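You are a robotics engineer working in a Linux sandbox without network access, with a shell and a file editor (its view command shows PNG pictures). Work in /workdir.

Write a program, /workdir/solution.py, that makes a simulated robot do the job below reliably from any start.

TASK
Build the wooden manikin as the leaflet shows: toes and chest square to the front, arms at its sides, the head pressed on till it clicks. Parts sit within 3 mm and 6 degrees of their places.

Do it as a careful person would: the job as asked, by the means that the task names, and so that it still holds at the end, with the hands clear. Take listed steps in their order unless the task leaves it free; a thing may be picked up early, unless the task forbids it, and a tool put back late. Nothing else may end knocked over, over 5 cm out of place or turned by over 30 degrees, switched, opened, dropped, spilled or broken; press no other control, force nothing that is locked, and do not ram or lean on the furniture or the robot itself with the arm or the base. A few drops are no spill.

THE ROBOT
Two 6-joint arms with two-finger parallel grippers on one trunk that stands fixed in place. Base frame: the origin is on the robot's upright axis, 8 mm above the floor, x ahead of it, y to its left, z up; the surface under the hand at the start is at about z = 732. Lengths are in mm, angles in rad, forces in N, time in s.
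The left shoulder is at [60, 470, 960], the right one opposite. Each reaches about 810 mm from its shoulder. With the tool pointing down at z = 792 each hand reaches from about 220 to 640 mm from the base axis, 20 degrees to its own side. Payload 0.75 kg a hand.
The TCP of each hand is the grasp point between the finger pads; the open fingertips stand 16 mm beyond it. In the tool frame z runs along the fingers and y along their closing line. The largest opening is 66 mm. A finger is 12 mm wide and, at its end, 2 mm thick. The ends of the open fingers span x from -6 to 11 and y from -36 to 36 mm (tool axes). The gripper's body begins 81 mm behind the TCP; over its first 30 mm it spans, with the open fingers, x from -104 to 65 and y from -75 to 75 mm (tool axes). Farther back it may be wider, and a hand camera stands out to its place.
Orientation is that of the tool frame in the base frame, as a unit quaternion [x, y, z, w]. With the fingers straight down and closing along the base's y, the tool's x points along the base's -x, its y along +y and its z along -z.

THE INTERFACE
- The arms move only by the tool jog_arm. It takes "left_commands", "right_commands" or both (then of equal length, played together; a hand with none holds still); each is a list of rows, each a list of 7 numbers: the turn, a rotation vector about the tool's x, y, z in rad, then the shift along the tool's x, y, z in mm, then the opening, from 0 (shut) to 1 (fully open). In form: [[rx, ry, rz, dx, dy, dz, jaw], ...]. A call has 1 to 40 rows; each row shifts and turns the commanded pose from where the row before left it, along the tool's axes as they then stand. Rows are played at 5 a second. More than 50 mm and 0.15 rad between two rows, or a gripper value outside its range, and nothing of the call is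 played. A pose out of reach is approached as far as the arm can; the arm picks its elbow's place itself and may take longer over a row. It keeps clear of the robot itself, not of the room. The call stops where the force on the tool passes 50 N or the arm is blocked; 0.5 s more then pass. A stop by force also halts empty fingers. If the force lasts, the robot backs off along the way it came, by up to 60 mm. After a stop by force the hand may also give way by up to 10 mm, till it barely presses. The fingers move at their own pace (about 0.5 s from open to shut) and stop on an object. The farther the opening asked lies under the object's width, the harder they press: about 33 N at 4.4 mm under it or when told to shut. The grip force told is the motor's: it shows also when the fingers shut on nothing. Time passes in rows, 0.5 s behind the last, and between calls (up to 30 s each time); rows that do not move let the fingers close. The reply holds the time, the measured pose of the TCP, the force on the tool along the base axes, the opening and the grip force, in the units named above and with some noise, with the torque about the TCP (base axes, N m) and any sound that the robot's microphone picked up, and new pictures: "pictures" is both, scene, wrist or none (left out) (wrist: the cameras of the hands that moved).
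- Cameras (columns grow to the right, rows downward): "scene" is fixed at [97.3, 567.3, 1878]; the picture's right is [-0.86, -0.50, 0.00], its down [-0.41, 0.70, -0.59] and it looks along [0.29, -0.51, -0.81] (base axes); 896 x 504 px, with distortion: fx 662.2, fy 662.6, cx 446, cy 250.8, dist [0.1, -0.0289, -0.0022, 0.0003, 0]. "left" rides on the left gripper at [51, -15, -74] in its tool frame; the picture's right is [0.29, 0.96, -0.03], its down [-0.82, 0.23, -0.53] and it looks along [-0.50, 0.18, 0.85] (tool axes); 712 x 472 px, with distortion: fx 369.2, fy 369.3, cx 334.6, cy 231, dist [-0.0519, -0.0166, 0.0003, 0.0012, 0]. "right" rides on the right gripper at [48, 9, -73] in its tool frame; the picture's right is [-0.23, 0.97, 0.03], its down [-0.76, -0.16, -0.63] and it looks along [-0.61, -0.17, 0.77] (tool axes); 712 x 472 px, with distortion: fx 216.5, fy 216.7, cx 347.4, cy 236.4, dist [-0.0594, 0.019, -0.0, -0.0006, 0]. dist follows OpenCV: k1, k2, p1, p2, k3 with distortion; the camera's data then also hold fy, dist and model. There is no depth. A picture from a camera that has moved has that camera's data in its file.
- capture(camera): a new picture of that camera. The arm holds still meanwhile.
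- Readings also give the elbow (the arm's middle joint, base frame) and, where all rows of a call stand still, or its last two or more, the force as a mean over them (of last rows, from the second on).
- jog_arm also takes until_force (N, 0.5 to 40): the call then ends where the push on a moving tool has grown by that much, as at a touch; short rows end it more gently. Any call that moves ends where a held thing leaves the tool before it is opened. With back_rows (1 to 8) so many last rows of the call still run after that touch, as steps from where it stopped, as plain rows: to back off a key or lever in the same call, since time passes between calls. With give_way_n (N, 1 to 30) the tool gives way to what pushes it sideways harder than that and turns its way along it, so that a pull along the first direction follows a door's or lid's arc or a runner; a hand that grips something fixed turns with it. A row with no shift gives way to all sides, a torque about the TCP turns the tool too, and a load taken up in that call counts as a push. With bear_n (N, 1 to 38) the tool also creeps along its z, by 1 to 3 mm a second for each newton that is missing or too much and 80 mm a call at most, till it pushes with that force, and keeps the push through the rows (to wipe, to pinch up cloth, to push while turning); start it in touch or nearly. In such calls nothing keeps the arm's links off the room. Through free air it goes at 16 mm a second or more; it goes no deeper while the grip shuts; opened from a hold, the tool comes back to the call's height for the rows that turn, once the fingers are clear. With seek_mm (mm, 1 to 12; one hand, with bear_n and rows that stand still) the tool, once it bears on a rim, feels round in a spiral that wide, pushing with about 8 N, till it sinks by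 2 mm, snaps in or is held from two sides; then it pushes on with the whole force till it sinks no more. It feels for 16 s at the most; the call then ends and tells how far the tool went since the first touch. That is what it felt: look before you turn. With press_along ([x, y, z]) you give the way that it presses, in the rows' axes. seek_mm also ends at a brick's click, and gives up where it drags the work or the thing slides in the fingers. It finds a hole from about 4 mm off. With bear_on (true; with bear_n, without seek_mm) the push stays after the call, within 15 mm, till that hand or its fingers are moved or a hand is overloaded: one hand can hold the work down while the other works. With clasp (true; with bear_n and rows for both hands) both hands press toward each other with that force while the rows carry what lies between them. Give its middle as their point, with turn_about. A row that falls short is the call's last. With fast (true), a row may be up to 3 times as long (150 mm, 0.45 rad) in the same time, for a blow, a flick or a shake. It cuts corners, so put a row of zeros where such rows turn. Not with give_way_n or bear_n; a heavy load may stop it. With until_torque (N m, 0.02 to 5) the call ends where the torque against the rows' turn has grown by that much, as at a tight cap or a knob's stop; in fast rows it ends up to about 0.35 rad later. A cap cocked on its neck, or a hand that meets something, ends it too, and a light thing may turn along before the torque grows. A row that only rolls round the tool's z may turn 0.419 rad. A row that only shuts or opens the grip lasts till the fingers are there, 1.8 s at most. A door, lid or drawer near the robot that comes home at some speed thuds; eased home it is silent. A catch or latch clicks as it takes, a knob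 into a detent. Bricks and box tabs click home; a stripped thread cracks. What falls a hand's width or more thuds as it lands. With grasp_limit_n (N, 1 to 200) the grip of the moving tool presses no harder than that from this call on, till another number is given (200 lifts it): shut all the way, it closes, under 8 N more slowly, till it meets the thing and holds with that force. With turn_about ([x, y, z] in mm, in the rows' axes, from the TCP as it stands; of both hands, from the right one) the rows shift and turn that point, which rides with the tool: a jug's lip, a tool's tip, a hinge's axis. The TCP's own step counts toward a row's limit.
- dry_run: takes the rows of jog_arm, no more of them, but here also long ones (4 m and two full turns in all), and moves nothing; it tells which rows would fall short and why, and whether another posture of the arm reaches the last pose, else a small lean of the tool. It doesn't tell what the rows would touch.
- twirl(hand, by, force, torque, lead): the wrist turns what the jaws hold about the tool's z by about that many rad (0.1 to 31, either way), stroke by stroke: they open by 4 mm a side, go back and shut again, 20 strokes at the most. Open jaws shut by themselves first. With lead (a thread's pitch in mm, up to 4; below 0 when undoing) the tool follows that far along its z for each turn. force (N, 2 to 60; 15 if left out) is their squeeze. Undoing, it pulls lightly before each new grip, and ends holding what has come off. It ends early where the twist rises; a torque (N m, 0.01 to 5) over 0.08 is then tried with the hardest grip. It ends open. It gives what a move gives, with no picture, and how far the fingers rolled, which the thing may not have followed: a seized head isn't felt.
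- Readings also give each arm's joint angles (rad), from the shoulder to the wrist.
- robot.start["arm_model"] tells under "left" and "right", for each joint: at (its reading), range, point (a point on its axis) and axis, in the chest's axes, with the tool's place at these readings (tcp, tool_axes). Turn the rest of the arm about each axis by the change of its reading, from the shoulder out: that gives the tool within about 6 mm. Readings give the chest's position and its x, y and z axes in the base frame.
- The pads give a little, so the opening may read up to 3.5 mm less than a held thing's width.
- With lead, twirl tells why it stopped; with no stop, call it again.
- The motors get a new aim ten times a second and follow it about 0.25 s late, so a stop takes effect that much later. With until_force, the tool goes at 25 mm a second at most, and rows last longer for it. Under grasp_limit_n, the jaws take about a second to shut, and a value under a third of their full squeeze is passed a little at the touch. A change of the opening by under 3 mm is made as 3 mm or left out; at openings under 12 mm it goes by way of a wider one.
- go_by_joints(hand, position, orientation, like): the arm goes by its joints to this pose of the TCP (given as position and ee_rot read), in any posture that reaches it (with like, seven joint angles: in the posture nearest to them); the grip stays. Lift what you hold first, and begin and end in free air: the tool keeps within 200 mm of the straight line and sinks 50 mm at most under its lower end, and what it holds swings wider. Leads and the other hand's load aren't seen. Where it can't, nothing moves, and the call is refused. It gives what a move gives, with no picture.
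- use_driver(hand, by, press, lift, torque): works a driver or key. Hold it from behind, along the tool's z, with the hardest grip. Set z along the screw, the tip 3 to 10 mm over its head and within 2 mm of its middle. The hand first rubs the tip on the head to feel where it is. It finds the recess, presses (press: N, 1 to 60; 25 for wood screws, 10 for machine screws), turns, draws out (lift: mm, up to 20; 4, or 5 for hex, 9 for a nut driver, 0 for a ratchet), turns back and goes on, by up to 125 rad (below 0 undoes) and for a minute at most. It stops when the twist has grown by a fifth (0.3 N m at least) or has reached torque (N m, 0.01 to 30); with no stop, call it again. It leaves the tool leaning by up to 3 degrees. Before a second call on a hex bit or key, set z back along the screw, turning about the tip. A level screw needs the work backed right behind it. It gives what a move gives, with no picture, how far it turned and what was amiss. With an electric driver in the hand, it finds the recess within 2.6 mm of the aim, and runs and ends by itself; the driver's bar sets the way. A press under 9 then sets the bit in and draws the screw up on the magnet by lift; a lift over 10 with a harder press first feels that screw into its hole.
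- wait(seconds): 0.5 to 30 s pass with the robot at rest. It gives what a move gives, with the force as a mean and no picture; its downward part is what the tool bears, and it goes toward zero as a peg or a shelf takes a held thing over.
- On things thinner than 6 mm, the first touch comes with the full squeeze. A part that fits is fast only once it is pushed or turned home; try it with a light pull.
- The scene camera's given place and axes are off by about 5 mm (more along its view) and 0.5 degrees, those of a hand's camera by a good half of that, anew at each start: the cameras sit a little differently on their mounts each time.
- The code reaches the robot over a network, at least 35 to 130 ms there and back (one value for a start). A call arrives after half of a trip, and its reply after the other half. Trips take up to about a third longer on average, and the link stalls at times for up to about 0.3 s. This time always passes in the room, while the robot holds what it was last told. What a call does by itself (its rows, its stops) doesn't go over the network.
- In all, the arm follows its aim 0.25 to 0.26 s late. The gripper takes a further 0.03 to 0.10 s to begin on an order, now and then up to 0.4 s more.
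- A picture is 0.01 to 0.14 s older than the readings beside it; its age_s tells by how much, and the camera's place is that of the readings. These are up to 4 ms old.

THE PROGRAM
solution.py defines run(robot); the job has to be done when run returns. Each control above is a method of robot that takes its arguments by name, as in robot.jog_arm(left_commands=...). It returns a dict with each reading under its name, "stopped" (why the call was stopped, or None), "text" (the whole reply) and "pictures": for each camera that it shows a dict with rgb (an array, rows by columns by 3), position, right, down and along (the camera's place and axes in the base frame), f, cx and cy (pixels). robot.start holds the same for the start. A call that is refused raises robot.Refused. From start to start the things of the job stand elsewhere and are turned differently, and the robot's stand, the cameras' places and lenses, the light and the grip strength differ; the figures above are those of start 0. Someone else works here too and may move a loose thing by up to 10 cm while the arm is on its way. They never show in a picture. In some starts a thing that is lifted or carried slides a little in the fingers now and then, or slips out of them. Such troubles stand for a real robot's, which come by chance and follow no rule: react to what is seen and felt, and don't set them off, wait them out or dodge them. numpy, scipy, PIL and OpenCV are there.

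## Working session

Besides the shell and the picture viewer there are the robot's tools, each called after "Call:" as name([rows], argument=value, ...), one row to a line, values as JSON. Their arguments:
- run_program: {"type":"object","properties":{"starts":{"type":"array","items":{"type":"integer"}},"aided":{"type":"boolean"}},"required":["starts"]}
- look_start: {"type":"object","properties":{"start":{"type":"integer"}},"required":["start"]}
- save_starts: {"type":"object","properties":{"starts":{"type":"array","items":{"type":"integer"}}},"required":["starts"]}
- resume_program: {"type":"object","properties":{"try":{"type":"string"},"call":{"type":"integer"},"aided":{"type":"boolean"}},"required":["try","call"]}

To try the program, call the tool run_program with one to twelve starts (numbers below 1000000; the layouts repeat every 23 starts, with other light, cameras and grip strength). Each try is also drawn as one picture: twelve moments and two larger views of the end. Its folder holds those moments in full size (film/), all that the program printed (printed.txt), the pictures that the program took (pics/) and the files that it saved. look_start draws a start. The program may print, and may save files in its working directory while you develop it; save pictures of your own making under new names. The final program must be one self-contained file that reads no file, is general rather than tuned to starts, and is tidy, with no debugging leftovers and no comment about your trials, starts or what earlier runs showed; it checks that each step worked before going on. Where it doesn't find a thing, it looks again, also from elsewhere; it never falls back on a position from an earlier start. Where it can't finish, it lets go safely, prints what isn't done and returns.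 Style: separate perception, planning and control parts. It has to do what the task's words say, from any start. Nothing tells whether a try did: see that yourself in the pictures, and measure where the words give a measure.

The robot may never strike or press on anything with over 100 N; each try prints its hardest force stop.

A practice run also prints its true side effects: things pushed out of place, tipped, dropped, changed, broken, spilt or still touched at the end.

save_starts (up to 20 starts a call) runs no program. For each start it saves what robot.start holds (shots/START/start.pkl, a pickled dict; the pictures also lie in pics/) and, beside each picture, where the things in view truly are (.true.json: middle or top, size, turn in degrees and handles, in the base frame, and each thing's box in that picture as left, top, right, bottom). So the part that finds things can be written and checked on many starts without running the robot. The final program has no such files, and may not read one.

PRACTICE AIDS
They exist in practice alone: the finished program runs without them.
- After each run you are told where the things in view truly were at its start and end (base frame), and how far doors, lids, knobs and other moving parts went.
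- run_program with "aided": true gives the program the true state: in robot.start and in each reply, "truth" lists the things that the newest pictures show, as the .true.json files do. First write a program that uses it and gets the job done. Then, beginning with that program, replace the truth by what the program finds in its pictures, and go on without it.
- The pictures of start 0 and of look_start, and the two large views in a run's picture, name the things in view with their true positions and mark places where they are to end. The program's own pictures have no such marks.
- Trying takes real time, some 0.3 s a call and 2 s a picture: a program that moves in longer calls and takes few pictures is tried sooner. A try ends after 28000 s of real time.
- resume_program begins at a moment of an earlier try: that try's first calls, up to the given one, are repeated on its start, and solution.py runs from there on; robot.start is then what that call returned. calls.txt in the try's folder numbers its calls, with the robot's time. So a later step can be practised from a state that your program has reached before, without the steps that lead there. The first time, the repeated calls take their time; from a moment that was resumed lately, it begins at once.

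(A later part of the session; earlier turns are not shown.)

```bash
cd /workdir && cat src/34_finding.py src/40_planning.py
```

```text
# ======================================================================================
# Perception: finding the things
# ======================================================================================

WORK_X, WORK_Y, WORK_Z = (180.0, 800.0), (-520.0, 360.0), (700.0, 800.0)


def map_points(step, height=0.0, x=WORK_X, y=WORK_Y):
    return np.stack(np.meshgrid(np.arange(*x, step), np.arange(*y, step), [height], indexing="ij"), axis=-1)[:, :, 0]


def quantile(stack, share, least=3):
    """A quantile over the first axis that skips NaN; it is NaN where too few values are left."""
    stack = np.sort(stack, axis=0)
    count = np.isfinite(stack).sum(axis=0)
    value = np.take_along_axis(stack, np.round(share * np.maximum(count - 1, 0)).astype(int)[None], axis=0)[0]
    return np.where(count >= least, value, np.nan)


def best_views(views, point, count):
    """The views that show a point largest, from directions that differ."""
    left = [view for view in views if view.shows(view.project(point), 25) and not hidden(view.eye, point[None], view.hands)[0]]
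    chosen = []

    def merit(view):
        apart = min([angle_between(view.eye - point, other.eye - point) for other in chosen], default=1.0)
        return min(apart, 0.5) * view.f / length(view.eye - point)

    while left and len(chosen) < count:
        chosen.append(max(left, key=merit))
        left.remove(chosen[-1])
    return chosen


def tones(rgb):
    """Brightness, warmth and pinkness, as logarithms."""
    red, green, blue = np.moveaxis(np.log(rgb.astype(np.float32) + 8), -1, 0)
    return np.stack([(red + green + blue) / 3, red - blue, red + blue - 2 * green], axis=-1)


class Survey:
    """Views of the work area from all sides, with their colours matched to one another."""

    def __init__(self, views):
        self.views = views
        self.clear = {view: self.clear_of_robot(view) for view in views}
        self.casts = dict.fromkeys(views, 0.0)
        stack = self.tones_at(map_points(8.0, np.mean(WORK_Z)), views)
        gaps = (stack - quantile(stack, 0.5)).reshape(len(views), -1, 3)
        self.casts = dict(zip(views, np.nan_to_num(quantile(gaps.swapaxes(0, 1), 0.5))))

    @staticmethod
    def clear_of_robot(view):
        robot = cv2.morphologyEx((view.rgb.max(axis=2) < 45).astype(np.uint8), cv2.MORPH_OPEN, np.ones((9, 9)))
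        for finger in fingers(round(view.width)):
            pixels = view.project(apply(view.tool, coarse_skin(finger)))
            cv2.fillConvexPoly(robot, cv2.convexHull(pixels[length(pixels) < 1500].astype(np.int32)), 1)
        return 1 - cv2.dilate(robot, np.ones((7, 7)))

    def gather(self, view, image, points):
        """What an image made from a view holds at a grid of points; NaN where the view can't tell."""
        pixels = view.project(points.astype(np.float32))
        values = sample(image, pixels).astype(np.float32)
        values[~view.shows(pixels) | (sample(self.clear[view], pixels) == 0)] = np.nan
        return values

    def tones_at(self, points, views):
        return np.array([tones(self.gather(view, cv2.blur(view.rgb, (3, 3)), points)) - self.casts[view] for view in views])

    def top_view(self, points):
        return quantile(self.tones_at(points, self.views), 0.5)


def find_board(survey):
    """The board is a warm rectangle on the grey table, sharpest at its true height."""
    def rectangle(height, yaws, scales):
        warmth = np.nan_to_num(survey.top_view(map_points(4.0, height))[..., 1])
        warmth = np.clip(warmth, *np.quantile(warmth, [0.3, 0.95])).astype(np.float32)
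        found = []
        for yaw in yaws:
            points = apply(shift([np.mean(WORK_X), np.mean(WORK_Y), height]) @ spin(yaw),
                           map_points(4.0, 0, (-520, 520), (-400, 400)))
            upright = sample(warmth, (points[..., 1::-1] - [WORK_Y[0], WORK_X[0]]) / 4)
            for scale in scales:
                size = 2 * np.round(np.array(BOARD[1::-1]) * scale / 4 - 0.5).astype(int) + 1
                inner, whole, outer = (cv2.boxFilter(upright, -1, tuple(size + grow), normalize=False) for grow in (-4, 0, 4))
                contrast = (whole - inner) / (size.sum() - 4) - (outer - whole) / (size.sum() + 4)
                contrast = contrast[60:-60, 35:-35]
                found.append((contrast.max(), yaw, scale, points[60:-60, 35:-35].reshape(-1, 3)[contrast.argmax()]))
        return max(found, key=lambda entry: entry[0])

    scales = np.arange(0.88, 1.13, 0.016)
    _, yaw, _, _ = rectangle(np.mean(WORK_Z), np.arange(-np.pi, 0, 2 * DEG), scales[::3])
    _, yaw, scale, top = max((rectangle(height, yaw + np.arange(-2, 3) * DEG, scales) for height in np.arange(*WORK_Z, 7.0)),
                             key=lambda entry: entry[0])
    ways = [Thing("board", scale, shift(top - UP * BOARD[2] * scale) @ spin(yaw + turn)) for turn in (0, np.pi)]
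    for board in ways:
        fit({board: doubt(0.005, 0.01, 3, 4, 0.015)}, survey.views, reaches=(10.0, 2.9))
    board = max(ways, key=lambda one: one.support)
    if board.support < 0.35:
        raise Trouble("the board is not seen")
    return board


def find_plinth(survey, board, riders=()):
    """The plinth is a disc of darker, redder wood; its white label marks the front.

    The riders are the parts that are built on it, with their poses in its frame.
    """
    scale = board.scale
    points = map_points(3.0, board.at(0, 0, 20)[2, 3])
    wood = np.nanmedian(survey.top_view(apply(board.at(0, 0, BOARD[2]), map_points(8.0, 0, (-200, 200), (-100, 100)))), axis=(0, 1))
    gap = np.nan_to_num(survey.top_view(points) - wood)
    odd = (np.clip(length(gap * [1, 2, 3]) / 0.3, 0, 1) * (gap[..., 1] > -0.12)).astype(np.float32)
    radii = length(map_points(3.0, 0, (-84, 85), (-84, 85))) / (62 * scale)
    inside, ring = (radii > 0.7) & (radii < 0.97), (radii > 1.03) & (radii < 1.2)
    top = points.reshape(-1, 3)[cv2.filter2D(odd, -1, inside / inside.sum() - ring / ring.sum()).argmax()]
    views = best_views(survey.views, top, 16)
    disc = Thing("disc", scale, shift(top - 14 * scale * UP))
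    fit({disc: doubt(0.08, 0, 3, 4)}, views, reaches=(10.0, 5.0, 2.5))
    turns = full_turn(120)
    patch = map_points(3.0, HEIGHT["plinth"], (-19.5, 20), (-46.5, -36)).reshape(-1, 3) * scale
    whiteness = np.nan_to_num(survey.top_view(apply(disc.pose @ spin(turns), patch)) @ [1, -1, 0]).mean(axis=1)
    plinth = Thing("plinth", scale, disc.pose @ spin(turns[whiteness.argmax()]))
    fit({plinth: doubt(0.02, 0.05, 1, 1)}, views, [replace(part, pose=plinth.pose @ part.pose) for part in riders])
    if plinth.support < 0.35:
        raise Trouble("the plinth is not seen")
    return plinth


def over_board(board, points, margin=0.0):
    return np.all(np.abs(apply(inverse(board.pose), points)[..., :2]) < np.multiply(BOARD[:2], board.scale) + margin, axis=-1)


def over_plinth(plinth, points, margin=0.0):
    return length((points - plinth.middle)[..., :2]) < 62 * plinth.scale + margin


def on_ground(board, plinth, points):
    """The places on the table, the board or the plinth that lie straight under or over points."""
    height = np.select([over_plinth(plinth, points), over_board(board, points)],
                       [plinth.at(0, 0, HEIGHT["plinth"])[2, 3], board.at(0, 0, BOARD[2])[2, 3]], board.pose[2, 3])
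    return np.concatenate([points[..., :2], height[..., None]], axis=-1)


def woodiness(survey, board, plinth, points):
    """For a grid of points, from 0 to 1: do nearly all views show a part's pale wood there?"""
    samples = on_ground(board, plinth, apply(board.pose, map_points(8.0, 0, (-310, 310), (-190, 190))))
    regions = [~over_board(board, samples, 10) & ~over_plinth(plinth, samples, 10),
               over_board(board, samples, -10) & ~over_plinth(plinth, samples, 10), over_plinth(plinth, samples, -10)]
    seen = survey.tones_at(samples, survey.views).transpose(1, 2, 0, 3)
    grounds = np.array([quantile(seen[region], 0.5, 30) for region in regions]).swapaxes(0, 1)
    votes = []
    for view, (table, wood, dark) in zip(survey.views, np.where(np.isnan(grounds), quantile(grounds, 0.5, 1), grounds)):
        tone = survey.tones_at(points, [view])[0]
        behind = view.eye + (points - view.eye) * (plinth.middle[2] - 8 - view.eye[2]) / (points[..., 2:] - view.eye[2])
        warm = 1.5 * (tone[..., 1] - table[1]) / (wood[1] - table[1]) - 0.3
        unlike_board = length(np.maximum((tone - wood - [0.2, 0, 0]) / [0.15, 0.12, -0.1], 0)) - 0.2
        unlike_plinth = (tone - dark) @ [4, 0, -6] - 1
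        unlike = np.select([over_plinth(plinth, behind, 8), over_board(board, behind, 8)], [unlike_plinth, unlike_board], 1)
        votes.append(np.clip(np.minimum(warm, unlike), 0, 1).astype(np.float32))
    return np.nan_to_num(quantile(np.array(votes), 0.25))


def guess_parts(survey, board, plinth, names):
    """Places and attitudes in which the named parts would fill the space that looks like wood."""
    step = 2.5
    columns = on_ground(board, plinth, map_points(step))
    occupied = np.maximum(*(woodiness(survey, board, plinth, columns + UP * z) for z in (6, 16))) > 0.4
    occupied &= over_board(board, columns, 130)
    near = ndimage.binary_dilation(occupied, iterations=3)
    space = np.zeros((*near.shape, 34), np.float32)
    origin = np.array([WORK_X[0], WORK_Y[0], board.pose[2, 3]])
    cells = columns[near][:, None] * [1, 1, 0] + np.outer(origin[2] + step * np.arange(33), UP)
    space[near, :-1] = woodiness(survey, board, plinth, cells) * (cells[..., 2] > columns[near][:, 2:] - 1)
    guesses, chance = [], np.random.default_rng(0)
    for name in names:
        shape = kit_shape(name, board.scale)
        inside, around = shape.filling, shape.layer(3.0, 12.0, 4.0)
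        weight = 8 * len(around) / len(inside)
        probes = np.concatenate([chance.choice(inside, 150), chance.choice(around, 400)])
        for rest in resting_poses(name, board.scale):
            poses = spin(full_turn(1 if name in ROUND_PARTS and abs(rest[2, 2]) > 0.99 else 24)) @ rest
            overlap = np.zeros((len(poses), *near.shape))
            for row, pose in zip(overlap, poses):
                offsets = apply(pose, probes)
                values = space.take(np.round((columns[occupied] - origin) / step).astype(int) @ space.strides // 4
                                    + np.round(offsets / step).astype(int)[:, None] @ space.strides // 4, mode="clip")
                row[occupied] = values[:150].mean(axis=0) / (1 + weight * (values * (offsets[:, 2:] > 3))[150:].mean(axis=0))
            best = overlap.max(axis=0)
            for i, j in np.argwhere((best == ndimage.maximum_filter(best, 11)) & (best > 0.25)):
                guesses.append(Thing(name, board.scale, shift(columns[i, j]) @ poses[overlap[:, i, j].argmax()], best[i, j]))
    return sorted(guesses, key=lambda guess: -guess.support)


def resting_doubt(part, board):
    """A part that reaches over the board's edge may lean; one that lies may have rolled."""
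    corners = over_board(board, apply(part.pose, part.shape.corners))
    if abs(part.pose[2, 2]) > 0.98:
        return doubt(0.03, 0.2, 2.5, 1.0)
    return doubt(0.2, 0.2, 2.5, 1.2 if corners.all() or not corners.any() else 3.5)


def count_of(name, things):
    return sum(thing.name == name for thing in things)


def overlapping(one, other):
    return length(one.middle - other.middle) < 130 and any(
        np.mean(b.shape.distance(apply(inverse(b.pose) @ a.pose, a.shape.filling)) < 0) > 0.1 for a, b in ((one, other), (other, one)))


def find_parts(survey, board, plinth, names, known, perched):
    """Finds as many as it can of the named parts, apart from the things that are known already.

    Parts may rest anywhere, or sit on a pin as one of the perched guesses does. Where an outline
    fits only poorly, it tries again from turned and shifted guesses.
    """
    seeds = guess_parts(survey, board, plinth, sorted(set(names)))
    places, fullness = np.array([seed.middle for seed in seeds]), np.array([seed.support for seed in seeds])
    seeds = [seed for seed in seeds if seed.support > max(0.35, 0.62 * fullness[length(places - seed.middle) < 30].max())]
    seeds += perched
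    merit, found, chance = {}, [], np.random.default_rng(0)
    for attempt in range(4):
        sure = [part for part in found if part.support > 0.55]
        guesses = [seed for seed in seeds if count_of(seed.name, sure) < names.count(seed.name)
                   and not any(overlapping(seed, thing) for thing in sure + known)]
        if attempt and guesses:
            odds = np.array([seed.support for seed in guesses]) ** 4
            guesses = chance.choice(guesses, 60, p=odds / odds.sum())
        for seed in guesses:
            guess = replace(seed)
            guess.adjust(doubt(0, np.pi, 6, 0) * chance.uniform(-1, 1, 7) * (attempt > 0))
            fit({guess: resting_doubt(guess, board)}, best_views(survey.views, guess.middle, 8), [board, plinth])
            merit[guess] = guess.support + 0.15 * seed.support
        found = []
        for guess in sorted(merit, key=merit.get, reverse=True):
            if (guess.support > 0.4 and count_of(guess.name, found) < names.count(guess.name)
                    and not any(overlapping(guess, thing) for thing in found + known)):
                found.append(guess)
    for part in found:
        fit({part: resting_doubt(part, board)}, best_views(survey.views, part.middle, 14), [board, plinth, *found, *known], (2.5,))
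    return found


def find_leaflet(marks, board):
    """Points on the leaflet: the slanting plane beside the board that holds the most landmarks."""
    table = board.pose[2, 3]
    marks = marks[~over_board(board, marks, 10) & over_board(board, marks, 350) & (marks[:, 2] > table + 10)]
    if len(marks) < 20:
        return np.zeros((0, 3))
    a, b, c = np.random.default_rng(0).choice(marks, (3, 500))
    normals = unit(np.cross(b - a, c - a))
    close = np.abs(marks @ normals.T - np.sum(normals * a, axis=1)) < 5
    sheet = marks[close[:, np.argmax(close.sum(axis=0) * (length(normals[:, :2]) > 0.5))]]
    middle = sheet.mean(axis=0)
    normal = np.linalg.svd(sheet - middle, full_matrices=False)[2][2]
    across = unit(np.cross(UP, normal))
    frame = pose_of(np.array([across, np.cross(normal, across), normal]).T, middle)
    flat = apply(inverse(frame), sheet)
    (left, low, _), (right, high, _) = flat.min(axis=0), flat.max(axis=0)
    points = apply(frame, map_points(8.0, 0, (left - 45, right + 50), (low - 60, high + 50)).reshape(-1, 3))
    return points[points[:, 2] > table]


def find_clutter(survey, board, things, marks):
    """Points on top of whatever else lies beside the board.

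    The first set covers all that is unlike the table, shadows too; the second only what is plain.
    """
    points = map_points(4.0, board.pose[2, 3] + 20)
    stack = survey.tones_at(points, survey.views)
    table = np.nanmedian(stack[:, over_board(board, points, 90) & ~over_board(board, points, 10)], axis=(0, 1))
    odd = np.nan_to_num(quantile(length((stack - table) / [0.2, 0.12, 0.12]), 0.5), nan=np.inf)
    kit = cKDTree(np.concatenate([apply(one.pose, one.shape.skin) for one in things])[:, :2])

    def elsewhere(places):
        return ~over_board(board, places, 25) & (apply(inverse(board.pose), places)[..., 1] > -110) & (kit.query(places[..., :2])[0] > 40)

    wide, plain = (ndimage.binary_opening((odd > level) & elsewhere(points)) for level in (0.9, 4.0))
    peaks = thinned(marks[elsewhere(marks) & (np.abs(marks[:, 2] - points[0, 0, 2] - 75) < 35)], 25.0)
    peaks = (peaks[:, None] + map_points(10.0, 0, (-20, 21), (-20, 21)).reshape(-1, 3)).reshape(-1, 3)
    return (np.concatenate([thinned(points[ndimage.binary_dilation(wide, iterations=3)], 8.0) + 48 * UP, peaks]),
            thinned(points[plain], 8.0) + 38 * UP)


class Scene:
    """What is known to be where."""

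    def __init__(self, board, plinth, leaflet):
        self.board, self.plinth, self.loose, self.built = board, plinth, [], {}
        self.clutter, self.cramped = np.zeros((2, 0, 3)), False
        rim = loop([(x * BOARD[0], y * BOARD[1], BOARD[2]) for x, y in ((1, 1), (-1, 1), (-1, -1), (1, -1))], 125)[:, 0]
        pins = KIT["board"][1:] + [solid for places, low, high in ((PEGS, 10, 21), (POSTS, POST_SEAT, POST_TOP))
                                   for place in places for solid in pin(low, high, *place)]
        fittings = np.concatenate([rim] + [solid.skin(3.0) for solid in pins])
        self.fixed = np.concatenate([leaflet, apply(board.pose, fittings * board.scale)])

    @property
    def figure(self):
        return [self.plinth, *self.built.values()]

    @property
    def things(self):
        return [self.board, *self.figure, *self.loose]

    def floor(self, points):
        return self.board.pose[2, 3] + over_board(self.board, points, 2) * BOARD[2] * self.board.scale

    def obstacles(self, without=None):
        return np.concatenate([self.fixed, self.clutter[int(self.cramped)]]
                              + [apply(one.pose, one.shape.skin) for one in self.figure + self.loose if one is not without])

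    def build(self, step, part):
        self.built[step], self.loose = part, [one for one in self.loose if one is not part]

    def shift_figure(self, pose):
        move = pose @ inverse(self.plinth.pose)
        for thing in self.figure:
            thing.pose = move @ thing.pose


# ======================================================================================
# Planning: free space and views
# ======================================================================================

class Room:
    """What an arm has to keep clear of: points on things, the surface below and the trunk."""
    PLENTY, TRUNK_FRONT = 30.0, 120.0

    def __init__(self, points, floor):
        self.points, self.floor, self.tree = points, floor, cKDTree(points, balanced_tree=False)

    def beside(self, arm, q, width):
        """The same room with another arm in it."""
        return Room(np.concatenate([self.points, arm_points(arm, q, width)]), self.floor)

    def gaps(self, solids, poses, least=-np.inf):
        """The smallest gap of solids at each of some poses; the search ends once one is under least."""
        poses = poses.reshape(-1, 4, 4)
        gaps = np.full(len(poses), self.PLENTY)
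        for solid in solids:
            if solid not in LINK:
                corners = apply(poses, solid.corners)
                gaps = np.minimum(gaps, np.minimum(corners[..., 2] - self.floor(corners), corners[..., 0] - self.TRUNK_FRONT).min(axis=1))
            if np.any(gaps < least):
                break
            middles = cKDTree(apply(poses, solid.middle[None])[:, 0])
            pairs = middles.sparse_distance_matrix(self.tree, solid.radius + max(gaps.max(), 0), output_type="ndarray")
            for index in np.unique(pairs["i"]):
                near = self.points[pairs["j"][pairs["i"] == index]]
                gaps[index] = min(gaps[index], solid.distance((near - poses[index, :3, 3]) @ poses[index, :3, :3]).min())
        return gaps

    def arm_gaps(self, arm, path, front, least=-np.inf):
        """The gaps of an arm, with the given solids in front of its hand, along a joint path."""
        upper, fore, tool = arm.chain.frames(path)
        gaps = self.gaps(front + hand_back(arm.mount), tool, least)
        if np.any(gaps < least):
            return gaps
        return np.minimum.reduce([gaps, self.gaps(LINK, upper, least), self.gaps(LINK, fore, least)])

    def is_free(self, arm, path, margin):
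        return arm.chain.within_limits(path, 0.0).all() and np.all(self.arm_gaps(arm, path, arm.front, margin) >= margin)


def arm_points(arm, q, width):
    upper, fore, tool = arm.chain.frames(q)
    hand = fingers(round(min(width + PLAY, FULL_OPENING))) + hand_back(arm.mount)
    return np.concatenate([apply(pose, coarse_skin(solid)) for pose, solids in ((upper, LINK), (fore, LINK), (tool, hand)) for solid in solids])


def joint_path(waypoints):
    """Joint values about 30 mm apart, straight in joint space from one waypoint to the next."""
    return np.concatenate([np.linspace(a, b, 2 + int(np.abs(b - a) @ [700, 700, 500, 200, 250, 110] / 30))[1:]
                           for a, b in itertools.pairwise(waypoints)])


def find_route(arm, goal, room):
    """A joint path from where the arm is to the goal, going over or round what is in the way."""
    ends = np.array([arm.q, goal])
    tight, places = room.arm_gaps(arm, ends, arm.front) - 2, arm.chain.pose(ends)[:, :3, 3]
    chance = np.random.default_rng(0)
    for attempt in range(150):
        lift = 0.1 * (attempt % 7)
        vias = ends + lift * np.array([0, -1, 0.4 * (attempt // 7 % 3), 0, 0, 0])
        vias += chance.normal(0, 0.5 * lift, vias.shape) * (attempt >= 21)
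        vias[:, 4] = np.maximum(vias[:, 4], ends[:, 4].clip(max=0.25))
        path = joint_path([arm.q, *vias[:2 * (lift > 0)], goal])
        away = length(arm.chain.pose(path)[:, None, :3, 3] - places)
        if room.is_free(arm, path, (tight + 0.2 * np.maximum(away - 40, 0)).min(axis=1).clip(max=25 - 0.1 * attempt)):
            return path
    raise NoWay(f"the {arm.side} arm finds no free way")


def rest_posture(arm):
    return arm.chain.solve_read(shift(arm.chain.shoulder) @ spin(-0.25 * np.sign(arm.chain.shoulder[1]))
                                @ shift([250, 0, 120]) @ pointing(0, 1.4, 0))


def strain(arm, q, margin=0.06):
    """How awkward postures are; infinite for those that the arm can't take."""
    chain = arm.chain
    cost = (0.4 * q[..., 3] ** 2 + 4 * np.maximum(0.7 - q[..., 4], 0) + 3 * np.maximum(chain.crank + 0.7 - q[..., 2], 0)
            + 4 * np.maximum(0.3 - np.minimum(q - chain.low, chain.high - q), 0).sum(axis=-1))
    return np.where(chain.within_limits(q, margin) & (np.abs(q[..., 3]) < 2.5 - 5 * margin), cost, np.inf)


def shortest_tour(start, postures):
    tour, left = [start], list(postures)
    while left:
        tour.append(left.pop(int(np.argmin(np.abs(left - tour[-1]) @ [2, 2, 2, 1, 1, 1]))))
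    return tour[1:]


def survey_postures(arm, targets, room, chance):
    """One posture for each target that looks at it from well above, all as unlike as can be."""
    chosen, count = [], 400
    for target in targets:
        azimuth = np.arctan2(*(target - arm.chain.shoulder)[1::-1]) + chance.uniform(-1.5, 1.5, count)
        poses = (shift(target) @ pointing(azimuth, chance.uniform(0.6, 1.6, count), chance.uniform(-3, 3, count))
                 @ shift(np.outer(chance.uniform(220, 380, count), [0.2, 0, -1])))
        q = arm.chain.solve(poses[(poses[:, 0, 3] > 180) & (np.abs(poses[:, 1, 3]) < 480)])
        q = q[strain(arm, q) < 3]
        if chosen:
            q = q[np.argsort(-length((q[:, None] - chosen) * [3, 2, 2, 1, 2, 0.5]).min(axis=1))]
        chosen += itertools.islice((one for one in q if room.is_free(arm, one, 29)), 1)
    return shortest_tour(arm.q, chosen)


def view_postures(arm, probes, covers, earlier, room):
    """Postures, best first, that show some points from near by, and not as the earlier eyes saw them."""
    target = probes.mean(axis=0)
    azimuth, pitch, roll, distance = combinations_of(full_turn(24), np.arange(0.0, 1.5, 0.2), full_turn(6), [55, 85, 125, 180, 280])
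    poses = shift(target) @ pointing(azimuth, pitch, roll) @ shift(np.outer(distance, [0.3, 0, -1]))
    q, eyes = arm.chain.solve(poses), (poses @ arm.mount)[:, :3, 3]
    rays = unit(eyes - target)
    merit = np.mean([~hidden(probe, eyes, covers) for probe in probes], axis=0) ** 2 * (rays[:, 2] > -0.1)
    merit *= (0.15 + np.min([length(np.cross(rays, unit(eye - target))) for eye in earlier] + [length(rays[:, :2])], axis=0))
    merit /= length(eyes - target) * (1 + 0.1 * strain(arm, q) + 0.03 * np.nansum(np.abs(q - arm.q), axis=1))
    return (q[index] for index in np.argsort(-merit) if merit[index] > 0 and room.is_free(arm, q[index], 22))
```

```bash
cd /workdir && cat src/42_grips.py
```

```text
# ======================================================================================
# Planning: grips and seats
# ======================================================================================

PLAY = 10.0                     # how much wider than a part the fingers open
NO_WAY_YET = 80.0               # the cost of the rest of a way that is not known yet
APPROACH, HOVER = 45.0, 22.0    # the straight ways along the fingers and over a seat or its pin

# Where each thing may be pinched: the point, the headings from which the hand may come, and how
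# much less this pinch is liked.
ALONG_X, ALONG_Y, ALL_ROUND = full_turn(2), full_turn(2) + np.pi / 2, full_turn(24)
PINCHES = {
    "plinth": [((0, 0, 70), ALONG_Y, 0), ((0, 0, 130), ALONG_Y, 0)],
    "shin": [((0, 0, 40), ALL_ROUND, 0), ((0, 0, 49), ALL_ROUND, 1.5), ((0, 0, 30), ALL_ROUND, 1.5), ((0, -20, 4), ALL_ROUND, 5)],
    "thigh": [((0, 0, 46), ALL_ROUND, 0), ((0, 0, 33), ALL_ROUND, 1.5)],
    "hip": [((0, 0, 10), ALONG_X, 0), ((0, 0, 10), ALL_ROUND, 1.5), ((0, 0, 17), ALL_ROUND, 3), ((0, 0, 50), full_turn(12), 12)],
    "waist": [((0, 0, 8.5), ALL_ROUND, 0)],
    "chest": [((0, 0, 38), ALL_ROUND, 0), ((0, 0, 13), ALL_ROUND, 4)],
    "arm": [((12.6, 0, -7), ALL_ROUND, 0), ((0, 0, 7.25), ALL_ROUND, 0.5), ((13.6, 0, -22), ALL_ROUND, 2)],
    "head": [((0, 0, 30), ALL_ROUND, 0)],
}


@dataclass(frozen=True)
class Step:
    """A step of the leaflet: the part, and the figure's side (+1 or -1) where there are two."""
    name: str
    side: int = 0


HIP, CHEST, HEAD = Step("hip"), Step("chest"), Step("head")
STEPS = [Step("shin", 1), Step("shin", -1), Step("thigh", 1), Step("thigh", -1), HIP, Step("waist"), CHEST,
         Step("arm", 1), Step("arm", -1), HEAD]


@dataclass
class Seat:
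    """A place for a thing: a point of its owner, over which the owner's pin rises so far.

    The ways are the attitudes that the thing may have there, against the heading of the front.
    """
    owner: Thing
    point: tuple
    ways: np.ndarray
    front: Thing
    rise: float = 0.0
    step: Step = None

    def frame(self, height=0.0):
        return shift(apply(self.owner.at(*self.point), UP * height)) @ spin(heading(self.front.pose))

    def nearest(self, part, height=0.0):
        """The allowed pose, at a height over the seat, that asks the least turn of the part."""
        poses, turn = self.frame(height) @ self.ways, part.pose[:3, :3]
        if part.name not in ROUND_PARTS:
            return poses[np.sum(poses[:, :3, :3] * turn, axis=(1, 2)).argmax()]
        pose = poses[np.argmax(poses[:, :3, 2] @ turn[:, 2])]
        return pose_of(swing(turn[:, 2], pose[:3, 2]) @ turn, pose[:3, 3])

    def offset(self, part):
        """How far a part is over the seat and beside its pin, and how far it is turned and tilted."""
        height = part.pose[2, 3] - self.nearest(part)[2, 3]
        twist = twist_between(self.nearest(part, height), part.pose)
        return Offset(height, length(twist[3:]), twist[2], length(twist[:2]))


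Offset = namedtuple("Offset", "height aside turn tilt")


def seat_for(scene, step):
    legs, trunk = ("plinth", "shin", "thigh", "hip"), ("hip", "waist", "chest", "head")
    if step.name in legs:
        owner, x, top = scene.plinth, step.side * LEG_SPREAD, ROD_TOP
        z = sum(HEIGHT[name] for name in legs[:legs.index(step.name)])
    elif step.name in trunk:
        owner, x, top = scene.built[HIP], 0, SPINE_TOP
        z = sum(HEIGHT[name] for name in trunk[:trunk.index(step.name)])
    else:
        owner, z, top = scene.built[CHEST], SHOULDER_SEAT, SHOULDER_TOP
        x = step.side * SHOULDER_SPREAD * np.sign(owner.pose[:3, 0] @ scene.plinth.pose[:3, 0])
    turns = {"shin": [0], "arm": [np.arccos(step.side)], "hip": ALONG_X, "chest": ALONG_X}.get(step.name, ALL_ROUND)
    return Seat(owner, (x, 0, z), spin(turns), scene.plinth, (top - z) * owner.scale, step)


def open_seats(scene):
    """The seats that the leaflet fills next."""
    steps = [step for step in STEPS if step not in scene.built]
    return [seat_for(scene, step) for step in steps if step.name == steps[0].name]


def post_seats(scene):
    board = scene.board
    return [Seat(board, (*post, POST_SEAT), spin(ALL_ROUND), board, (POST_TOP - POST_SEAT) * board.scale) for post in POSTS]


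def lowered(part):
    """A part's attitude as it is, lowered onto the plane z = 0."""
    return pose_of(part.pose[:3, :3], -UP * (part.shape.corners @ part.pose[2, :3]).min())


def waiting_seats(scene, part, attitudes, chance):
    """Free places on the board and its posts, near the robot, where a part can wait for a new grip."""
    board, taken, rated = scene.board, cKDTree(scene.obstacles(without=part)[:, :2]), []
    corners = thinned(part.shape.skin, 8.0)
    for attitude in itertools.islice(itertools.cycle(attitudes), 2000):
        seat = Seat(board, (*chance.uniform(-1, 1, 2) * BOARD[:2], BOARD[2]), spin(chance.uniform(0, 2 * np.pi, 1)) @ attitude, board)
        points = apply(seat.frame() @ seat.ways[0], corners)
        gap = taken.query(points[:, :2])[0].min()
        if gap > 10:
            rated.append((0.1 * points[:, 0].mean() - min(gap, 30), seat))
    posts = [seat for seat in post_seats(scene) if part.name == "arm"
             and all(seat.offset(other).aside > 10 for other in scene.loose if other is not part)]
    return ([replace(seat, ways=way[None]) for seat in posts for way in seat.ways]
            + [seat for _, seat in sorted(rated, key=first)[:80]])


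def depth_on_board(board, points):
    return (np.multiply(BOARD[:2], board.scale) - np.abs(apply(inverse(board.pose), points)[..., :2])).min(axis=-1)


def plinth_seat(scene):
    """A spot near the plinth where it stands level and well inside the board's edge."""
    board, plinth = scene.board, scene.plinth
    spots = map_points(2.0, 0, (-46, 47), (-46, 47)).reshape(-1, 3)
    spots = spots[length(spots) < 44] + [*plinth.pose[:2, 3], board.at(0, 0, BOARD[2])[2, 3]]
    obstacles = scene.obstacles(without=plinth)
    obstacles = obstacles[np.abs(obstacles[:, 2] - spots[0, 2] - 20) < 17]
    gap = cKDTree(obstacles[:, :2]).query(spots[:, :2])[0] - 62 * plinth.scale
    cost = 30 / depth_on_board(board, spots).clip(0.1, 50) + 15 / gap.clip(0.1, 25) + 0.005 * length(spots - plinth.pose[:3, 3])
    return Seat(board, apply(inverse(board.pose), spots[cost.argmin()]) / board.scale,
                spin([heading(plinth.pose) - heading(board.pose)]), board)


def stands_firm(scene):
    """Whether the plinth is level, and as far from tipping over the board's edge as it needs or can be."""
    now, best = depth_on_board(scene.board, np.array([scene.plinth.pose, plinth_seat(scene).frame()])[:, :3, 3])
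    return angle_between(scene.plinth.pose[:3, 2], UP) < 2 * DEG and now > min(25, 0.6 * best)


Grips = namedtuple("Grips", "holds widths costs")


@functools.lru_cache(maxsize=None)
def grips_for(name, scale):
    """The ways to hold a thing: tool poses in its frame, widths and costs.

    A grip counts if both fingers first meet the thing near the pinch, about opposite each other.
    """
    found, skin = [], np.concatenate([solid.skin(1.2) for solid in kit_shape(name, scale).solids])
    rolls = np.add.outer(ALONG_X, [0, -0.3, 0.3] if name == "head" else [0]).ravel()
    for point, headings, cost in PINCHES[name]:
        for azimuth, pitch, roll, depth in itertools.product(headings, np.arange(-70, 91, 10) * DEG, rolls, (5, 11)):
            hold = shift(np.multiply(point, scale)) @ pointing(azimuth, pitch, roll) @ shift([-4, 0, -depth])
            points = apply(inverse(hold), skin)
            between = points[between_fingers(points)]
            low, high = between[:, 1].min(), between[:, 1].max()
            touches = np.array([between[np.abs(between[:, 1] - y) < 0.25].mean(axis=0) for y in (low, high)])
            slant = angle_between(touches[1] - touches[0], [0, 1, 0]) + abs(wrap(roll, np.pi))
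            if length(touches[:, ::2] - [4, depth]).max() < 11 and slant < 0.5 and points[:, 2].min() > -65 and high - low < 55:
                found.append((hold @ shift([0, (low + high) / 2, 0]), high - low, cost + 0.15 * (depth - 5) + 25 * slant ** 2))
    return Grips(*map(np.array, zip(*found)))


def cheapest(bounds, cost_of):
    """The least cost and its index, asking only for those costs that their lower bounds leave open."""
    best = np.inf, 0
    for index in np.argsort(bounds):
        if not bounds[index] < best[0]:
            break
        best = min(best, (cost_of(index), index))
    return best


class Station:
    """Rates how well an arm can take or leave a thing in one of some poses, with each grip.

    The empty hand moves along its fingers there, and the full one straight up or down.
    """
    least_gap, joint_margin = 0.7, 0.06

    def __init__(self, arm, room, grips, poses, lift, seat=None):
        self.arm, self.room, self.grips, self.lift, self.seat, self.known = arm, room, grips, lift, seat, {}
        self.tools = poses @ grips.holds[:, None]
        self.strains = np.full(self.tools.shape[:2], np.inf)
        corners = np.concatenate([solid.corners for solid in fingers(10) + hand_back(arm.mount)])
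        self.unrated = (self.tools[..., 2, :3] @ corners.T).min(axis=-1) + self.tools[..., 2, 3] > room.floor(poses[0, :3, 3]) - 11

    def bounds(self, wanted):
        """The least strain with each of the wanted grips."""
        fresh = self.unrated & wanted[:, None]
        paths = self.paths(self.tools[fresh])
        smooth = np.abs(np.diff(paths, axis=1)).max(axis=(1, 2)) < 0.4
        self.strains[fresh], self.unrated[fresh] = np.where(smooth, strain(self.arm, paths, self.joint_margin).max(axis=1), np.inf), False
        return self.strains.min(axis=1)

    def paths(self, tools):
        lifts = shift(np.linspace(0 * UP, self.lift * UP, 2 + int(self.lift / 30)))
        return self.arm.chain.solve(np.concatenate([tools[:, None] @ shift(np.outer([1, 0.6, 0.3], -UP * APPROACH)),
                                                    lifts @ tools[:, None]], axis=1))

    def tightness(self, tool, width):
        key = (*tool[:3, :3].round(2).ravel(), *tool[:3, 3].round(), round(width))
            gap = self.room.arm_gaps(self.arm, self.paths(tool[None])[0], fingers(round(width + PLAY)), self.least_gap).min()
            self.known[key] = np.inf if gap < self.least_gap else max(12 / (1 + gap) - 1, 0)

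    def best(self, grip):
        """The cost and the tool's pose for a grip."""
        tools, strains, width = self.tools[grip], self.strains[grip], self.grips.widths[grip]
        cost, way = cheapest(strains, lambda way: strains[way] + self.tightness(tools[way], width))
        return cost, tools[way]

    def choice(self):
        """A mixed choice of good grips, with their costs."""
        costs = self.grips.costs
        order = costs + self.bounds(costs < np.inf) + np.random.default_rng(0).uniform(0, 25, len(costs))
        rated = ((grip, costs[grip] + self.best(grip)[0]) for grip in np.argsort(order)[:np.isfinite(order).sum()])
        return dict(itertools.islice((entry for entry in rated if entry[1] < np.inf), 24))

    def cost_with(self, other, grip):
        cost = self.best(grip)[0]
        return cost + other.best(grip)[0] if cost < np.inf else cost

    def move(self, part, grip, cost, seat):
        return Move(cost, part, self.arm, inverse(part.pose) @ self.tools[grip, 0], self.grips.widths[grip], self.lift, seat)


def seat_stations(rooms, grips, seats):
    return [Station(arm, room, grips, seat.frame() @ seat.ways, seat.rise + HOVER, seat) for seat in seats for arm, room in rooms.items()]


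@dataclass
class Move:
    """A way for an arm to take a thing, lift it and bring it to a seat."""
    cost: float
    part: Thing
    arm: "Arm"
    hold: np.ndarray
    width: float
    lift: float
    seat: Seat


def best_move(part, sources, targets):
    moves = []
    for source, target in itertools.product(sources, targets):
        if source.arm is target.arm:
            costs = source.grips.costs
            bounds = costs + source.bounds(costs < np.inf)
            cost, grip = cheapest(bounds + target.bounds(bounds < np.inf), lambda grip: costs[grip] + source.cost_with(target, grip))
            moves.append(source.move(part, grip, cost, target.seat))
    return min(moves, key=lambda move: move.cost)


def part_stations(rooms, part, lift):
    roll = np.arctan2(-part.pose[2, 1], -part.pose[2, 0]) * (part.name in ROUND_PARTS)
    return [Station(arm, room, grips_for(part.name, part.scale), part.pose @ spin([roll]), lift) for arm, room in rooms.items()]


def plan_meeting(room, giver, hold, width, targets):
    """The cost and the posture at which an arm best offers its part to the other arm."""
    count, chance = 1500, np.random.default_rng(0)
    tools = pose_of(Rotation.random(count, chance).as_matrix(), chance.uniform([300, -150, 1000], [500, 150, 1150], (count, 3)))
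    postures = giver.chain.solve(tools)
    easy = np.flatnonzero(strain(giver, postures) < 3)
    easy = easy[room.arm_gaps(giver, postures[easy], [block((-90, 90), (-90, 90), (-80, 90))]) > 25]
    best = np.inf, None
    for target in targets:
        for grip, cost in target.choice.items() if target.arm is not giver else ():
            taker = Station(target.arm, room, Grips(*(column[[grip]] for column in target.grips)), tools[easy] @ inverse(hold), 0.0)
            taker.bounds(np.array([True]))
            costs = cost + taker.strains[0] + strain(giver, postures[easy])
            way = costs.argmin()
            if costs[way] < best[0]:
                taker.room, taker.least_gap = room.beside(giver, postures[easy[way]], width), 4.0
                cost = costs[way] + 3 * taker.tightness(taker.tools[0, way], taker.grips.widths[0])
                best = min(best, (cost, postures[easy[way]]), key=first)
    return best


def plan_move(scene, part, seats, rooms, chance):
    """The first move that brings a part towards one of the seats, with the cost of the whole way.

    Where no grip suits both ends well, the part is to be handed over (the move then has no seat),
    or put down where it can be gripped anew.
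    """
    grips = grips_for(part.name, part.scale)
    sources, targets = part_stations(rooms, part, 35.0 if part.name == "arm" else 25.0), seat_stations(rooms, grips, seats)
    best = best_move(part, sources, targets)
    if best.cost < 14 or part is scene.plinth:
        return best
    room = Room(scene.obstacles(without=part), scene.floor)
    for source in sources:
        for grip, cost in list(source.choice.items())[:12]:
            if cost + 6 < best.cost:
                cost += 4 + plan_meeting(room, source.arm, grips.holds[grip], grips.widths[grip], targets)[0]
                best = min(best, source.move(part, grip, cost, None), key=lambda one: one.cost)
    for seat in waiting_seats(scene, part, resting_poses(part.name, part.scale), chance):
        halts = seat_stations(rooms, grips, [seat])
        move = best_move(part, sources, halts)
        if move.cost + 6 < best.cost:
            move.cost += 4 + min(best_move(part, halts, targets).cost, NO_WAY_YET + seat.rise)
            best = min(best, move, key=lambda one: one.cost)
    return best


def plan_turn(part, seat, rooms):
    """A grip with which a part that is on its pin can be set straight."""
    grips, goal = grips_for(part.name, part.scale), seat.nearest(part)[None]
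    return best_move(part, part_stations(rooms, part, 2.0), [Station(arm, room, grips, goal, 2.0, seat) for arm, room in rooms.items()])


def plan_delivery(arm, room, seats):
    """The seat that suits the grip which an arm has on its part best, and the tool's pose there."""
    grips = Grips((inverse(arm.held.pose) @ arm.pose)[None], [arm.width], None)
    options = []
    for station in seat_stations({arm: room}, grips, seats):
        station.least_gap, station.joint_margin = -0.6, 0.015
        station.bounds(np.array([True]))
        options.append((*station.best(0), station.seat))
    cost, tool, seat = min(options, key=first, default=(np.inf, None, None))
    return (seat, tool) if cost < np.inf else None
```

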